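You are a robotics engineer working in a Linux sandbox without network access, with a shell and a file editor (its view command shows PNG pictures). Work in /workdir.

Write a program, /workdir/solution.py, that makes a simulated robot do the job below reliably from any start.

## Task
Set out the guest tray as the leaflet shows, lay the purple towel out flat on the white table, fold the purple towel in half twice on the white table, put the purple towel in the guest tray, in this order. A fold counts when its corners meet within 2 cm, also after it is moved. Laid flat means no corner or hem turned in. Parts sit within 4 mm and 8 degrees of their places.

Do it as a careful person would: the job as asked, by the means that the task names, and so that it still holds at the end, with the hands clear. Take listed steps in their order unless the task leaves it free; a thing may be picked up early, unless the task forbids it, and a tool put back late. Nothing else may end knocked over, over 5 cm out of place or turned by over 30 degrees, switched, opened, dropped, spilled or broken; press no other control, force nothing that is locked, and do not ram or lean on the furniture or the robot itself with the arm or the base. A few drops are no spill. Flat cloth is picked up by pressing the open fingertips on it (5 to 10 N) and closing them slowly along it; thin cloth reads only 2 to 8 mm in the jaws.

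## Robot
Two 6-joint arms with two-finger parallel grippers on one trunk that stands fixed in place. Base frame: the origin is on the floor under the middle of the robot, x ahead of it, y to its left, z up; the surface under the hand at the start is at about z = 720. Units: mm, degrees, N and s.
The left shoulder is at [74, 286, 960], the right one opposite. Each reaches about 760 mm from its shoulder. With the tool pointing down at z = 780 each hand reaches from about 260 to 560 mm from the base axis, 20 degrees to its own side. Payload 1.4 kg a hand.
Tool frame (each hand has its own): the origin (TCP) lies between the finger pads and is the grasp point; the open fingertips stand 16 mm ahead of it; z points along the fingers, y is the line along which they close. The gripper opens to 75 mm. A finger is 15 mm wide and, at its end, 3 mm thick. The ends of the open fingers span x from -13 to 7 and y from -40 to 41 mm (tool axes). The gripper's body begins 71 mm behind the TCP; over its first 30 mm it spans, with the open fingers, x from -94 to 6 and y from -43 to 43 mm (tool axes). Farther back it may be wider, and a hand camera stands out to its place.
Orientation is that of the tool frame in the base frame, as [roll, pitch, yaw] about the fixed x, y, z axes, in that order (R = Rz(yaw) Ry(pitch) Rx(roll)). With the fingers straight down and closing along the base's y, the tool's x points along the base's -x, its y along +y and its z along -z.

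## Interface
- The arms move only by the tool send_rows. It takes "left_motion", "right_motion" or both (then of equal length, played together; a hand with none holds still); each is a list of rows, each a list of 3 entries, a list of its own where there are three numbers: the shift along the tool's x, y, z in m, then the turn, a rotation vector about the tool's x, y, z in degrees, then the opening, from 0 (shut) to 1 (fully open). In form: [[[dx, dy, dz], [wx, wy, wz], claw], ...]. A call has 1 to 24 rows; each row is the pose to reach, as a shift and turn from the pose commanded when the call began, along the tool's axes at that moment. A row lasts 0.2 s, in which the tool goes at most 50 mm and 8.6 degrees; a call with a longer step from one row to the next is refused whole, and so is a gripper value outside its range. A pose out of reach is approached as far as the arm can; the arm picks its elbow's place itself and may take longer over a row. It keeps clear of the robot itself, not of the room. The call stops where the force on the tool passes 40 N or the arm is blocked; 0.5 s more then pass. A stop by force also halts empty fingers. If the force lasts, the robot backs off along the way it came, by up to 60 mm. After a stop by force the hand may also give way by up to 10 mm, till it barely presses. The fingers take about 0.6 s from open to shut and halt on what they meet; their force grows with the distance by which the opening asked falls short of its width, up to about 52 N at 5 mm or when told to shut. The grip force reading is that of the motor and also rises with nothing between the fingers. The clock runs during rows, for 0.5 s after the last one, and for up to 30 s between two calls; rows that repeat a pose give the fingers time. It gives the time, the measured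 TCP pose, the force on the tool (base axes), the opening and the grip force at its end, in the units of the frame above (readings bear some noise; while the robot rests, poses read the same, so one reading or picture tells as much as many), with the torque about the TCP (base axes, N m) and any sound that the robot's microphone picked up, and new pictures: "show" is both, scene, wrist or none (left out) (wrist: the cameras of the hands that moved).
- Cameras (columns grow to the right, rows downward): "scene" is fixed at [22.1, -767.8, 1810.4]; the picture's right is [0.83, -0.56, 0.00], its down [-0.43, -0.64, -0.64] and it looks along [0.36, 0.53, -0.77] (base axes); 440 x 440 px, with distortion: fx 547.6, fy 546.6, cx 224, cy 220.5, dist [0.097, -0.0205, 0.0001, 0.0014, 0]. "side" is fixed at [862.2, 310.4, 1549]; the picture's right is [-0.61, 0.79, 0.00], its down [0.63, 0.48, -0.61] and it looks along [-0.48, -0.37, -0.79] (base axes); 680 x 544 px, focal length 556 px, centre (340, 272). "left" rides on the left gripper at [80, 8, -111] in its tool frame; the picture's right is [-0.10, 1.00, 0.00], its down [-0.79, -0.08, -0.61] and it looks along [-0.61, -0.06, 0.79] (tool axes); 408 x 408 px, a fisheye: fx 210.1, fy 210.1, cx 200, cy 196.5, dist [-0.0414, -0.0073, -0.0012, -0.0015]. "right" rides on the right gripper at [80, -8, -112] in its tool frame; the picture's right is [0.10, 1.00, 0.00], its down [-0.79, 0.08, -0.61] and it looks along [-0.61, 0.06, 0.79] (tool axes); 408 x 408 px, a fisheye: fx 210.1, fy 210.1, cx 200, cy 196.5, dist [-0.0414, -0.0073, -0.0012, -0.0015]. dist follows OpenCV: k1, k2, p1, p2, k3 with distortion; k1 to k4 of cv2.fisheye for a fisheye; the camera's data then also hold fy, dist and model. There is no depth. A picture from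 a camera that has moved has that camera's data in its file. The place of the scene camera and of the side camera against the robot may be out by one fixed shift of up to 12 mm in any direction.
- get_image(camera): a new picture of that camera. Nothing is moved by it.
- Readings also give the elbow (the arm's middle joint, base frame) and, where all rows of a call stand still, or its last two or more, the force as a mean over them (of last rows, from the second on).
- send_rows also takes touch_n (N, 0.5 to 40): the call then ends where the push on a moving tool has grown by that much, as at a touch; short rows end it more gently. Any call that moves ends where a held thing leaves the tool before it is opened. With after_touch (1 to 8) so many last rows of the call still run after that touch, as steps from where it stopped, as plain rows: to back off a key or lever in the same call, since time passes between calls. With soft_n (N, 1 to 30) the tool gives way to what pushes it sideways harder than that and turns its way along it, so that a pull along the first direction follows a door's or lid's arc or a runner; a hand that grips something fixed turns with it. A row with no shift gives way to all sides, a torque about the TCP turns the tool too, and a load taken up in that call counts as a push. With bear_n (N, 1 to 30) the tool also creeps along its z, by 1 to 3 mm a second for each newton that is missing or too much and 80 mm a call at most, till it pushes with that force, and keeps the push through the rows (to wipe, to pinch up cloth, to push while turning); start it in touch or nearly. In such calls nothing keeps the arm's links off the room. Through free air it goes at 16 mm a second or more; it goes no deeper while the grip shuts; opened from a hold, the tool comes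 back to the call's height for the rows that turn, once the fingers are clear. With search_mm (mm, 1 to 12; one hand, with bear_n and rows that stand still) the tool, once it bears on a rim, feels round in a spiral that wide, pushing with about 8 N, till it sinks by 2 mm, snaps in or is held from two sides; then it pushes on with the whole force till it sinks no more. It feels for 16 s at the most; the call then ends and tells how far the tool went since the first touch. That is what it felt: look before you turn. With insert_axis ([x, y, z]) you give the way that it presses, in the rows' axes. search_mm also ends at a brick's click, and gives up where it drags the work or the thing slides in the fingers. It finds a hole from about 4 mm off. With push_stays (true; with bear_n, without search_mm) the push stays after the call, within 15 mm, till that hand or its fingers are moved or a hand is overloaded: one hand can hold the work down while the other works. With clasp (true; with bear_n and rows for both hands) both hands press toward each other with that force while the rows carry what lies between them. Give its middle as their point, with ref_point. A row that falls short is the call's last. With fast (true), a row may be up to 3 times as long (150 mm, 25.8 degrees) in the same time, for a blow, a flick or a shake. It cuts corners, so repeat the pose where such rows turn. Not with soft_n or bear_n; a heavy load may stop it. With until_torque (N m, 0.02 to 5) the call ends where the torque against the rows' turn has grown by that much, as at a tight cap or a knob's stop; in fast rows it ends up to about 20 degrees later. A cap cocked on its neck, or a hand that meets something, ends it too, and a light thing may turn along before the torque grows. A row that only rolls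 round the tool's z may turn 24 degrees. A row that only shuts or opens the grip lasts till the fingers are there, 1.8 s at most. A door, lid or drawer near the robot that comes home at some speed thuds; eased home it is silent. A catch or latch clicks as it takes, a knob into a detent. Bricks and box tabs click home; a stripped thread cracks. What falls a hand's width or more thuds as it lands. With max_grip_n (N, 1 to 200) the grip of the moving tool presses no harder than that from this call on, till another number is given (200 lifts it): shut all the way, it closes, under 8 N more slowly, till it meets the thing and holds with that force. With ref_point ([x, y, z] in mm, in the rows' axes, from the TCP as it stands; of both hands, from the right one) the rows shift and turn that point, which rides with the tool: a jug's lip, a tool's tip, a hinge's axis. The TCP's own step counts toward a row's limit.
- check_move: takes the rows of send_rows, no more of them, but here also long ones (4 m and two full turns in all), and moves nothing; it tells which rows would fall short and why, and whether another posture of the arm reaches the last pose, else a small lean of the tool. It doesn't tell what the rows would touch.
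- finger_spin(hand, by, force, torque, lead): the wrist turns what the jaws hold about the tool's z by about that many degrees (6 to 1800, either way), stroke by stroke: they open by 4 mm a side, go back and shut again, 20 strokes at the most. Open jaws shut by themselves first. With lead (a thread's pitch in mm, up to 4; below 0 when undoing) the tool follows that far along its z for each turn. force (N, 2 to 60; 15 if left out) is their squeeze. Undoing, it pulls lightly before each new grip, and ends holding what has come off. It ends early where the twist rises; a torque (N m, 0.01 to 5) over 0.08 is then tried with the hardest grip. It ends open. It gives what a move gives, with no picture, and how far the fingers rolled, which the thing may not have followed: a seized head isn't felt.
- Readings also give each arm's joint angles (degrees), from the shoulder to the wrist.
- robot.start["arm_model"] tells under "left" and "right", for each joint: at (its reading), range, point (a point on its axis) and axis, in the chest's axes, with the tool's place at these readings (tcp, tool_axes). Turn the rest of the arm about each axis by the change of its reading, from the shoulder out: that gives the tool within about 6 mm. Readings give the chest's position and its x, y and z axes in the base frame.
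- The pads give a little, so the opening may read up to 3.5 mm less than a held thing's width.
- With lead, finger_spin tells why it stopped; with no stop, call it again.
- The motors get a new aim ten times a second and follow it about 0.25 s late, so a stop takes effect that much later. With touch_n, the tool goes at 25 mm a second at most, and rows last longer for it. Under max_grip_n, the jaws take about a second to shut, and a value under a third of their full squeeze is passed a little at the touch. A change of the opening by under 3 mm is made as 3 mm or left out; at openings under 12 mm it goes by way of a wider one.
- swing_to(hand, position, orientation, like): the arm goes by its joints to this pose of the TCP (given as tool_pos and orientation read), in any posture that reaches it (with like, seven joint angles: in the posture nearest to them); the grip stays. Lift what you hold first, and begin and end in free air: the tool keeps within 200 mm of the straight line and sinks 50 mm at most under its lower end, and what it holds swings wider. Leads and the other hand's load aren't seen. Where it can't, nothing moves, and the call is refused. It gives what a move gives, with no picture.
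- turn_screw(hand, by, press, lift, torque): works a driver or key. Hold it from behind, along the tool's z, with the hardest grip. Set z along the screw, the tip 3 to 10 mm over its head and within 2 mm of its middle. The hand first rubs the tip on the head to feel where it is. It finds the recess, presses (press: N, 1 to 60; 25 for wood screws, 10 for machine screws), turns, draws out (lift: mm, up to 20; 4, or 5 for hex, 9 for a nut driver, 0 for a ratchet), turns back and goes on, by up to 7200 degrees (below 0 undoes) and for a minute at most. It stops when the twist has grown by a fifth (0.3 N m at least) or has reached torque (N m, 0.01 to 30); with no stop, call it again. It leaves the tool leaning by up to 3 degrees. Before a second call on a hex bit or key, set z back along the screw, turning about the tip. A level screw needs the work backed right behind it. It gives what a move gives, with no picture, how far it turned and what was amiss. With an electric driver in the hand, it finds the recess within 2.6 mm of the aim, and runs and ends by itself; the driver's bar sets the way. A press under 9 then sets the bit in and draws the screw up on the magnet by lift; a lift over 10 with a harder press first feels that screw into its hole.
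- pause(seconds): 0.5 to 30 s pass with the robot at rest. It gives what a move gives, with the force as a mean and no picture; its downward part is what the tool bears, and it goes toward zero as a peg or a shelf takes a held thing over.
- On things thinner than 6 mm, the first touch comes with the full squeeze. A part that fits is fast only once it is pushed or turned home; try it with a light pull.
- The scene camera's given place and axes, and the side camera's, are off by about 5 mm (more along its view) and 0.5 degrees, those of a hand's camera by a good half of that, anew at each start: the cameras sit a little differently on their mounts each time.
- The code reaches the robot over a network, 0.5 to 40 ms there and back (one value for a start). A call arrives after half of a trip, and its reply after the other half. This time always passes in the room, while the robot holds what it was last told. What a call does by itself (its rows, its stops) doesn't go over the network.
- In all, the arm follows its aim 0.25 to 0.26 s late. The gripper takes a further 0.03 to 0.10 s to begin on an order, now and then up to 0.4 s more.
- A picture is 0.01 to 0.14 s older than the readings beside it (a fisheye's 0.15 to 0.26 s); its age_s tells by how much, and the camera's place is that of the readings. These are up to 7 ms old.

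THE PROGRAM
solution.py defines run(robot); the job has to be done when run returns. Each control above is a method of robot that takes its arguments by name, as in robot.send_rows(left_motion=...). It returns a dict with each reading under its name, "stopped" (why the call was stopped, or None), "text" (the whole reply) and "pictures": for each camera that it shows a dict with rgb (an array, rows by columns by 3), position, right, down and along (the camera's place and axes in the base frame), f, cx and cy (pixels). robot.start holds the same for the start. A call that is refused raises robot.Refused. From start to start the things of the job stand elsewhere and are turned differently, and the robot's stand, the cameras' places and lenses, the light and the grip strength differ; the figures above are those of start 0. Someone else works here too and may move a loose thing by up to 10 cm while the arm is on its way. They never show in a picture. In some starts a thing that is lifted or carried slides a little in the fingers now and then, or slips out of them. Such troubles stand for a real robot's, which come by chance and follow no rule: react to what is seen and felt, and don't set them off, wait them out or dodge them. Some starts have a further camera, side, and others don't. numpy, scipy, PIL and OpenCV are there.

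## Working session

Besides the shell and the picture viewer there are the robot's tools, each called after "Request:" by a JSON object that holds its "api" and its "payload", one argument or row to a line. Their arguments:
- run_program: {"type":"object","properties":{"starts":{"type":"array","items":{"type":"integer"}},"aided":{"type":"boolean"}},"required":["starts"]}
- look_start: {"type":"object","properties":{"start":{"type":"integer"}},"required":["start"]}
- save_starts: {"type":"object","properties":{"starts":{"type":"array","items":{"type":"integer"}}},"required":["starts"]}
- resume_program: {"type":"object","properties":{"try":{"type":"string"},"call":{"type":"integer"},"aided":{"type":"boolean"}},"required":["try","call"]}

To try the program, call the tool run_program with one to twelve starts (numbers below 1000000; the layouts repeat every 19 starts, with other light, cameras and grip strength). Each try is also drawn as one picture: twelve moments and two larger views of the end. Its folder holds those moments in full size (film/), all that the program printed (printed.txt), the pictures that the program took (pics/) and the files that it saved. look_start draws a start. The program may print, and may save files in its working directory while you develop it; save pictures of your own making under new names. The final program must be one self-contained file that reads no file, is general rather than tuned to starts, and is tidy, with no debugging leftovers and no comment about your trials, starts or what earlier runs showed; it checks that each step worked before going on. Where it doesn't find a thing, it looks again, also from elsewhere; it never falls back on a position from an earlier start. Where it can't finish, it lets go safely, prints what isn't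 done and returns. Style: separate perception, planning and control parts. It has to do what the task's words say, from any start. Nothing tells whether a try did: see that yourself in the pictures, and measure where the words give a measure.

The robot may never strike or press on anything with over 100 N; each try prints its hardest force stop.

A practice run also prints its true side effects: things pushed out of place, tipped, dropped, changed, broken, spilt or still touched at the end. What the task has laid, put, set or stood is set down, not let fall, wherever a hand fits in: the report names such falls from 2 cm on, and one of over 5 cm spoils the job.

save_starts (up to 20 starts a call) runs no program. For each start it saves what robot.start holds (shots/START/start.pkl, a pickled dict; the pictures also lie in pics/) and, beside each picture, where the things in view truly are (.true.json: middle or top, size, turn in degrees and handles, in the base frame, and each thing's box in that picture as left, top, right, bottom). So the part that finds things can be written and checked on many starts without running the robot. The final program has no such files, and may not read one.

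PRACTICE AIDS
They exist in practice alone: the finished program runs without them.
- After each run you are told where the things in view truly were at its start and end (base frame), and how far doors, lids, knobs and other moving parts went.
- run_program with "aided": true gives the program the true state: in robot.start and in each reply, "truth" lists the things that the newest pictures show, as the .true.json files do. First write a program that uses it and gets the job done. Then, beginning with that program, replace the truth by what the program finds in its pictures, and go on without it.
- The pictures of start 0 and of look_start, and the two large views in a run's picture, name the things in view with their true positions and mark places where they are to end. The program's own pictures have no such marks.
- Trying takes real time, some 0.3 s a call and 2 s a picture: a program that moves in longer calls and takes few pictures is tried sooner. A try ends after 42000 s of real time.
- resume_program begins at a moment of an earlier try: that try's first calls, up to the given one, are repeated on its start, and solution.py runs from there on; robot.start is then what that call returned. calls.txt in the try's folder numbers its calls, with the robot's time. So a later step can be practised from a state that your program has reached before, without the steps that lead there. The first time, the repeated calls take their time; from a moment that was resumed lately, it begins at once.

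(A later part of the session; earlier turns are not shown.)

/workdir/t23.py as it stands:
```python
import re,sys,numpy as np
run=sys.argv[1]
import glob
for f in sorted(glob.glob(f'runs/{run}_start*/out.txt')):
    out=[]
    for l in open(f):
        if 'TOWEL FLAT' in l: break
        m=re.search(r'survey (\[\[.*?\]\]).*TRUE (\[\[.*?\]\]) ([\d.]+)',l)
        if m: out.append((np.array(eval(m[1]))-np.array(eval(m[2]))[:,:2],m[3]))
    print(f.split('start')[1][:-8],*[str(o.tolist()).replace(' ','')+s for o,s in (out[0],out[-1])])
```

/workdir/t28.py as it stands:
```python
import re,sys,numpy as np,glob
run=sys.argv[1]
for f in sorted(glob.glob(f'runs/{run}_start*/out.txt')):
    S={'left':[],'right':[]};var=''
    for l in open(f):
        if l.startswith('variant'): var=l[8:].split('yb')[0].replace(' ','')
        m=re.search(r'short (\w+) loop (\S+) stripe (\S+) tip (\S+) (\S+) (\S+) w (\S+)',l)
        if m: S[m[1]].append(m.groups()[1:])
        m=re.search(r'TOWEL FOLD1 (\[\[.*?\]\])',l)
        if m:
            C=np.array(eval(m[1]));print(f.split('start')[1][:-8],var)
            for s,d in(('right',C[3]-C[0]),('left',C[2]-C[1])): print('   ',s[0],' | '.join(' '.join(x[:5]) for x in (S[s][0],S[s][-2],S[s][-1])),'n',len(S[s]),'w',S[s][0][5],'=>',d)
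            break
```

```bash
cd /workdir && python t28.py 016 | paste - - - | cut -c1-260 | tr -s ' '; python t23.py 016;  grep -E "survey|drawn" runs/016_start2/out.txt | head -4 | cut -c1-180
```

```text
0 (30,32,-1,4,2)	 r 13.7 15.9 70 21 794 | 5.2 -0.7 46 20 780 | 8.5 -1.2 34 20 746 n 4 w 3.8 => [ 7 6 15]	 l 22.9 22.4 69 16 784 | 6.6 1.3 34 21 782 | 11.5 0.5 21 28 739 n 4 w 2.9 => [8 1 6]
1 (30,40,1,0,2)	 r 18.3 22.3 76 17 777 | -6.8 -2.5 43 24 789 | -3.6 -6.6 29 19 739 n 4 w 3.7 => [ 4 8 17]	 l 38.1 -19.0 72 10 783 | 11.3 16.7 51 19 784 | 1.6 6.2 21 20 740 n 4 w 3.0 => [-6 8 6]
12 (30,40,-1,4,4)	 r 3.7 12.2 73 22 791 | -16.7 -8.8 58 21 785 | -8.3 -9.5 51 16 733 n 4 w 4.1 => [ 3 7 17]	 l 49.4 36.3 67 26 782 | 0.1 0.2 30 21 783 | 2.3 -0.9 18 21 737 n 4 w 3.0 => [24 0 0]
15 (30,32,1,4,4)	 r 19.3 18.8 75 32 788 | 11.6 0.6 47 21 780 | 15.7 -0.9 31 22 745 n 4 w 3.9 => [ 4 -5 14]	 l 37.0 30.0 69 13 781 | 8.2 0.5 36 21 783 | 15.7 -0.2 21 23 740 n 4 w 2.7 => [10 -6 3]
16 (30,32,1,0,0)	 r -3.8 7.1 71 21 792 | -3.9 -1.2 57 24 795 | -0.5 -1.3 45 20 745 n 4 w 3.8 => [-1 6 16]	 l 11.4 15.0 67 16 785 | 5.4 1.8 36 21 783 | 8.4 1.4 23 29 738 n 4 w 2.9 => [ 7 -3 7]
17 (30,32,1,4,1)	 r 16.8 18.1 73 34 790 | -4.5 -5.8 51 20 782 | 5.0 -6.2 37 22 739 n 4 w 4.0 => [ 6 -5 15]	 l 46.7 35.0 72 20 783 | 4.5 0.6 35 20 783 | 8.9 -0.9 22 21 739 n 4 w 2.7 => [21 -3 1]
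18 (30,40,-1,0,5)	 r 26.0 27.3 73 24 784 | -5.5 -4.0 42 21 792 | None -6.0 31 17 740 n 4 w 3.8 => [ 7 6 15]	 l 36.5 37.3 71 16 784 | 2.8 -2.3 30 22 784 | 7.4 -3.5 18 18 740 n 4 w 2.9 => [15 -7 3]
2 (30,40,1,4,0)	 r 17.4 21.7 76 19 788 | -2.4 5.3 50 16 774 | -20.3 -13.8 32 20 736 n 4 w 3.8 => [12 10 16]	 l 35.1 -17.9 73 16 785 | 20.0 22.5 51 20 782 | -9.6 -2.2 17 21 739 n 4 w 2.4 => [2 8 5]
3 (30,40,-1,0,1)	 r 23.4 19.9 78 28 791 | 5.6 -2.4 50 23 783 | 15.9 -2.1 37 18 742 n 4 w 4.0 => [ 4 -1 16]	 l 40.1 31.9 72 19 783 | 8.2 2.1 37 20 782 | 17.2 1.4 25 21 740 n 4 w 3.1 => [11 1 1]
5 (30,32,-1,0,3)	 r 12.7 14.3 73 21 784 | -3.9 -5.1 60 19 781 | 3.3 -5.7 40 26 745 n 4 w 4.1 => [ 7 -4 15]	 l 46.7 31.5 71 20 784 | 9.1 2.0 36 21 782 | 14.8 0.6 22 21 739 n 4 w 2.6 => [24 -3 0]
7 (30,40,-1,4,2)	 r 3.0 11.7 76 29 796 | 1.7 -0.8 61 20 780 | 6.7 -1.7 45 22 742 n 4 w 3.5 => [-2 -2 15]	 l 31.1 27.3 71 20 786 | 10.1 3.5 38 21 782 | 12.5 1.9 24 21 741 n 4 w 2.7 => [9 0 2]
9 (30,40,1,4,3)	 r 9.0 12.5 73 19 793 | 4.5 0.5 57 17 780 | 7.8 -0.9 38 22 751 n 4 w 4.0 => [ 3 8 16]	 l 40.1 31.4 70 18 784 | 7.0 -0.1 32 20 782 | 11.0 -1.4 19 20 740 n 4 w 2.7 => [14 1 0]
0 [[-9,-1],[0,-3],[8,-2],[7,2]]0.53 [[1,0],[-1,-3],[5,3],[6,4]]1.0
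1 [[4,4],[-1,-5],[8,-7],[9,-1]]0.54 [[0,1],[-2,-4],[10,2],[8,3]]0.99
12 [[28,1],[29,3],[25,0],[25,-2]]0.54 [[26,-2],[24,4],[8,4],[8,4]]1.0
15 [[-6,4],[1,-4],[9,-5],[9,0]]0.54 [[1,1],[0,-3],[6,2],[6,2]]1.0
16 [[-3,9],[-2,-3],[7,-4],[5,4]]0.55 [[-3,0],[-2,-5],[8,1],[8,4]]1.0
17 [[-4,9],[-1,-1],[5,-7],[8,1]]0.54 [[2,5],[1,0],[6,2],[7,4]]1.0
18 [[-2,11],[-2,-2],[9,1],[4,4]]0.53 [[-7,4],[-6,-3],[7,1],[7,4]]1.0
2 [[6,4],[4,-2],[10,-3],[9,1]]0.54 [[26,-6],[27,7],[7,2],[6,3]]0.98
3 [[-34,-5],[-32,7],[7,0],[10,6]]0.54 [[-1,7],[-2,1],[8,1],[9,3]]1.0
5 [[3,8],[11,1],[13,-2],[15,1]]0.54 [[11,4],[10,4],[4,5],[6,5]]1.0
7 [[1,11],[-5,-3],[4,-3],[8,0]]0.54 [[-8,5],[-7,-3],[6,2],[6,4]]1.0
9 [[3,3],[1,-3],[8,-6],[8,0]]0.54 [[2,0],[1,-3],[7,3],[6,3]]0.99
#21 t=32 w=95 survey [[624,61],[715,310],[499,408],[435,161]] [214,237] [255,265] TRUE [[618,57,727],[711,312,723],[489,411,725],[426,160,723]] 0.54
#24 t=40 w=151 drawn [489,280] [-239,-90] 14 [267,189,716] [0,1,2] z 716
#30 t=48 w=179 survey [[667,54],[705,335],[265,336],[270,63]] [397,440] [273,283] TRUE [[641,60,726],[678,328,723],[258,334,725],[264,60,723]] 0.98
#60 t=88 w=481 survey [[518,54],[516,330],[306,344],[312,60]] [205,210] [284,276] TRUE [[507,50,723],[519,320,723],[521,328,728],[519,60,739]] 0.53
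```

```bash
cd /workdir; ls; ls src exp; wc -l src/*.py exp/e13.py exp/dev.py
```

```text
build.py
dbg.py
dry.py
exp
lastrun.py
lib.py
pics
pics.py
runs
shots
solution.py
src
start0
t1.py
t10.py
t11.py
t12.py
t13.py
t14.py
t15.py
t16.py
t17.py
t18.py
t2.py
t20.py
t21.py
t22.py
t23.py
t24.py
t25.py
t26.py
t27.py
t28.py
t29.py
t3.py
t30.py
t4.py
t5.py
t6.py
t7.py
t8.py
t9.py
tmp
tools_mont.py
exp:
__pycache__
base0.py
base1.py
cloth.py
cloth2.py
dev.py
e1.py
e10.py
e11.py
e12.py
e13.py
e2.py
e3.py
e4.py
e5.py
e6.py
e7.py
e8.py
e9.py
trk.py

src:
a_geometry.py
b_shapes.py
c_camera.py
d_tray.py
f_towel.py
g_kinematics.py
h_plan.py
i_towel_plan.py
j_control.py
k_scene.py
m_towel.py
   93 src/a_geometry.py
   36 src/b_shapes.py
  177 src/c_camera.py
  100 src/d_tray.py
  144 src/f_towel.py
  108 src/g_kinematics.py
   46 src/h_plan.py
  162 src/i_towel_plan.py
  178 src/j_control.py
   72 src/k_scene.py
  177 src/m_towel.py
   33 exp/e13.py
   55 exp/dev.py
 1381 total
```

```bash
cd /workdir; cat src/a_geometry.py src/b_shapes.py src/c_camera.py
```

```text
import math

import cv2
import numpy as np
from scipy import ndimage, optimize
from scipy.spatial.transform import Rotation

# =============================================================================
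# Geometry
# =============================================================================

UP = np.array([0.0, 0.0, 1.0])
FINGERS_DOWN = np.diag([-1.0, 1.0, -1.0])


def vec(*values):
    return np.array(values, float)


def norm(v):
    return float(np.linalg.norm(v))


def unit(v):
    return np.asarray(v, float) / max(norm(v), 1e-9)


def at_height(xy, z):
    return vec(xy[0], xy[1], z)


def heading(v):
    return math.degrees(math.atan2(v[1], v[0]))


def direction(degrees):
    return vec(math.cos(math.radians(degrees)), math.sin(math.radians(degrees)))


def wrap(degrees, period=360.0):
    return (degrees + period / 2) % period - period / 2


def turn(rotation_vector):
    """Rotation matrix of a rotation vector in degrees."""
    return cv2.Rodrigues(np.radians(np.asarray(rotation_vector, float)))[0]


def turn_vector(matrix):
    return Rotation.from_matrix(matrix).as_rotvec(degrees=True)


def hand_axes(yaw=0.0, lean=0.0, towards=None):
    """Fingers down, turned by yaw, their tips then swung by lean to the heading `towards`."""
    way = direction(yaw if towards is None else towards)
    return turn(vec(way[1], -way[0], 0.0) * lean) @ turn([0, 0, yaw]) @ FINGERS_DOWN


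class Pose:
    """A rigid frame: place p in mm and axes R as columns."""

    def __init__(self, p=(0.0, 0.0, 0.0), R=None):
        self.p = np.array(p, float)
        self.R = np.eye(3) if R is None else np.array(R, float)

    def __matmul__(self, other):
        return Pose(self.p + self.R @ other.p, self.R @ other.R)

    def inverse(self):
        return Pose(-self.R.T @ self.p, self.R.T)

    def outward(self, points):
        return np.asarray(points, float) @ self.R.T + self.p

    def inward(self, points):
        return (np.asarray(points, float) - self.p) @ self.R

    def shifted(self, shift):
        return Pose(self.p + shift, self.R)

    def nudged(self, step):
        """Shifted by step[:3] and turned about its own origin by step[3:], in outer axes."""
        return Pose(self.p + step[:3], turn(step[3:]) @ self.R)

    def step_to(self, other):
        return np.r_[other.p - self.p, turn_vector(other.R @ self.R.T)]

    def blend(self, other, share):
        return self.nudged(self.step_to(other) * share)

    @property
    def yaw(self):
        return heading(self.R[:, 0])


# =============================================================================
# Known shapes (mm). The world frame is the base frame, levelled on the tray.
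# =============================================================================

TABLE = 720.0
BOARD = 728.0
TRAY_FLOOR = 734.0
TRAY_TOP = 754.0

# In the tray's frame: its middle is the origin, and the towel bay is on the +y side.
TRAY_HALF = vec(134.0, 153.0)
TRAY_WALL = 6.0
DIVIDER_Y = -36.1
BOTTLE_RINGS = [vec(x, -61.5) for x in (96.0, 32.0, -32.0, -96.0)]
JAR_RING = vec(63.8, -114.1)
DISH_FRAME = vec(-64.5, -113.0)
BAY = vec(0.0, 57.0)
BOARD_MIDDLE = vec(-10.3, -77.3)
BOARD_HALF = vec(165.0, 240.0)

# In the tool frame, with y counted from a finger's pad.
FULL_OPENING = 75.0
FINGERTIP = 16.0
FINGER_Z = vec(14.0, 6.0, -4.0, -16.0, -28.0, -40.0, -60.0)
FINGER_BACK_X = vec(-7.1, -14.5, -21.6, -29.1, -36.2, -45.0, -80.0)
FINGER_OUTER_Y = vec(-0.3, 2.3, 4.0, 6.1, 11.1, 16.1, 24.5)
FINGER_FRONT_X = 9.5
FINGER_END = vec(5.85, 1.5, FINGERTIP)

TOWEL_LENGTH = 410.0
TOWEL_WIDTH = 270.0
STRIPE_PITCH = TOWEL_LENGTH / 6
STRIPE_WIDTH = 8.0
LAYER = 4.5


# =============================================================================
# Perception: pictures and edges
# =============================================================================

WHITE = 170.0


def sample(image, pixels):
    """Bilinear values of an image at an array of (column, row) pairs."""
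    flat = pixels.reshape(-1, 2).astype(np.float32)
    padded = np.zeros((-(-len(flat) // 512) * 512 or 512, 2), np.float32)
    padded[:len(flat)] = flat
    values = cv2.remap(image, padded.reshape(-1, 512, 2), None, cv2.INTER_LINEAR, borderMode=cv2.BORDER_REPLICATE)
    return values.reshape((-1,) + image.shape[2:])[:len(flat)].reshape(pixels.shape[:-1] + image.shape[2:])


def camera_pose(picture):
    left, _, right = np.linalg.svd(np.array([picture["right"], picture["down"], picture["along"]], float).T)
    return Pose(picture["position"], left @ right)


class View:
    """A picture of a hand's fisheye camera, white-balanced on the table, with where it was taken from."""

    def __init__(self, picture, camera, mount, opening):
        self.focal = vec(picture["f"], picture.get("fy", picture["f"]))
        self.centre = vec(picture["cx"], picture["cy"])
        self.bend = np.array(picture["dist"], float)
        self.camera, self.mount, self.opening = camera, mount, opening
        raw = np.asarray(picture["rgb"], np.float32)
        self.hidden = self._behind_gripper(raw.shape[:2])
        self.rgb = raw * (WHITE / self._table_colour(raw))
        self.grey = self.rgb.mean(axis=2)
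        hsv = cv2.cvtColor(cv2.GaussianBlur(self.rgb, (0, 0), 0.8), cv2.COLOR_RGB2HSV)
        self.hue, self.saturation, self.value = cv2.split(hsv)

    @property
    def hand(self):
        return self.camera @ self.mount.inverse()

    def _distorted(self, angle):
        square = np.minimum(angle * angle, 2.0)
        return 1 + square * np.polyval(self.bend[::-1], square)

    def project(self, points, camera=None):
        local = (camera or self.camera).inward(points)
        off_axis = np.hypot(local[..., 0], local[..., 1]) + 1e-9
        angle = np.arctan2(off_axis, local[..., 2])
        return local[..., :2] * (angle * self._distorted(angle) / off_axis)[..., None] * self.focal + self.centre

    def sight(self, pixels):
        """World directions in which these pixels look."""
        flat = (np.asarray(pixels, float) - self.centre) / self.focal
        radius = np.linalg.norm(flat, axis=-1) + 1e-9
        angle = radius
        for _ in range(8):
            angle = radius / self._distorted(angle)
        local = np.concatenate([flat * (np.sin(angle) / radius)[..., None], np.cos(angle)[..., None]], axis=-1)
        return local @ self.camera.R.T

    def on_plane(self, pixels, z):
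        way = self.sight(pixels)
        return self.camera.p + way * ((z - self.camera.p[2]) / np.minimum(way[..., 2], -1e-3))[..., None]

    def shows(self, pixels):
        return sample(self.hidden, pixels) < 0.1

    def coloured(self, hue, width, saturation, value=30.0):
        near = np.abs(wrap(self.hue - hue)) < width
        return (near & (self.saturation > saturation) & (self.value > value)).astype(np.float32)

    def pale(self, value=95.0):
        return ((self.saturation < 0.2) & (self.value > value)).astype(np.float32)

    def unknown(self):
        """Pixels that show the robot itself, or nothing."""
        dark = ((self.value < 70) & (self.saturation < 0.22)).astype(np.uint8)
        return np.maximum(self.hidden, cv2.morphologyEx(dark, cv2.MORPH_OPEN, np.ones((5, 5))))

    def _behind_gripper(self, shape):
        rows, columns = np.indices(shape)
        mask = (np.hypot(columns - self.centre[0], rows - self.centre[1]) > 0.99 * self.focal[0]).astype(np.uint8)
        mask[int(self.project(vec(5.0, 0.0, -52.0), self.mount)[1]):] = 1
        for side in (1, -1):
            inner, outer, end = finger_outline(self.opening, side, FINGER_Z)
            corners = self.project(np.vstack([end, outer, inner[::-1]]), self.mount)
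            cv2.fillPoly(mask, [np.round(corners).astype(np.int32)], 1)
        return cv2.dilate(mask, np.ones((5, 5)), borderValue=1).astype(np.float32)

    def _table_colour(self, raw):
        rows, columns = np.indices(raw.shape[:2])[:, ::4, ::4]
        colours = raw[::4, ::4]
        top, low = colours.max(axis=2), colours.min(axis=2)
        downward = self.sight(np.stack([columns, rows], axis=-1))[..., 2] < -0.5
        table = downward & (self.hidden[::4, ::4] == 0) & (top > 95) & (top - low < 0.25 * top)
        return np.median(colours[table], axis=0) if table.sum() > 50 else np.full(3, WHITE, np.float32)


class Fit:
    """Fitted parameters, their information matrix, and how many of the edge points in sight agree."""

    def __init__(self, values, information, agreeing, in_sight):
        self.values, self.information = values, information
        self.agreeing = int(agreeing)
        self.share = agreeing / max(in_sight, 1)


def outward_normals(pixels, ahead):
    along = ahead - pixels
    along /= np.linalg.norm(along, axis=1)[:, None] + 1e-9
    return np.c_[along[:, 1], -along[:, 0]]


def fit_edges(edges_at, spread, reaches, start=None):
    """Moves a model till its outline lies on edges in the picture.

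    edges_at(values) gives (trace, normals, in_sight, rate): trace(values) are the outline's pixels, and
    rate(spots) tells how much each spot along each normal looks like that edge. The values are expected
    within `spread` of zero; `reaches` are the search lengths in pixels, round by round.
    """
    values = np.zeros(len(spread)) if start is None else np.array(start, float)
    prior = np.diag(1.0 / np.asarray(spread, float) ** 2)
    for reach in reaches:
        trace, normals, in_sight, rate = edges_at(values)
        pixels = trace(values)
        offsets = np.linspace(-reach, reach, 2 * min(int(4 * reach), 20) + 1)
        rating = rate(pixels[:, None] + normals[:, None] * offsets[None, :, None])
        if reach > 3:
            rating = rating * np.exp(-0.35 * (offsets / reach) ** 2)
        best = rating.argmax(axis=1)
        found = in_sight & (rating.max(axis=1) > 0) & (best > 0) & (best < len(offsets) - 1)
        slopes = np.stack([np.sum((trace(values + 0.1 * axis) - pixels) * normals, axis=1) / 0.1
                           for axis in np.eye(len(values))], axis=1)[found]
        misses = offsets[best][found]
        step = np.zeros(len(values))
        for scale in (reach, reach / 2, reach / 4, reach / 4):
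            weights = 1 / (1 + ((misses - slopes @ step) / scale) ** 2) ** 2
            information = slopes.T @ (slopes * weights[:, None])
            step = np.linalg.solve(information + prior, slopes.T @ (weights * misses) - prior @ values)
        values = values + step
    return Fit(values, information, np.sum(np.abs(misses - slopes @ step) < 0.8), in_sight.sum())


def finger_outline(opening, side, heights):
    """Inner edge, outer edge and end of one finger as its own camera sees it, in the tool frame."""
    pad, same = opening / 2, np.ones(len(heights))
    inner = np.c_[np.interp(-heights, -FINGER_Z, FINGER_BACK_X), same * side * (pad + 0.6), heights]
    outer = np.c_[same * FINGER_FRONT_X, side * (pad + np.interp(-heights, -FINGER_Z, FINGER_OUTER_Y)), heights]
    return inner, outer, (FINGER_END + vec(0, pad, 0)) * vec(1, side, 1)


def measure_mount(view, given):
    """Where the camera sits on its hand, from the outline of the open fingers; None if that isn't clear."""
    heights = np.arange(11.0, -40.0, -2.0)
    points, ahead = [], []
    for side in (1, -1):
        inner, outer, end = finger_outline(view.opening, side, heights)
        inner_ahead = finger_outline(view.opening, side, heights + 0.5 * side)[0]
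        outer_ahead = finger_outline(view.opening, side, heights - 0.5 * side)[1]
        points += [inner, outer, [end] * 4]
        ahead += [inner_ahead, outer_ahead, [end + vec(0, 0.5, 0)] * 4]
    points, ahead = np.vstack(points), np.vstack(ahead)

    def edges_at(values):
        normals = outward_normals(view.project(points, given.nudged(values)), view.project(ahead, given.nudged(values)))

        def rate(spots):
            step = sample(view.grey, spots + normals[:, None]) - sample(view.grey, spots - normals[:, None])
            finger = sample(view.value, spots - 2.5 * normals[:, None]) < 85
            return (step - 8) * finger

        return lambda v: view.project(points, given.nudged(v)), normals, np.ones(len(points), bool), rate

    fit = fit_edges(edges_at, vec(4, 4, 4, 0.3, 0.3, 0.3), (12, 8, 5, 3, 2, 2))
    return fit.values if fit.share > 0.6 else None
```

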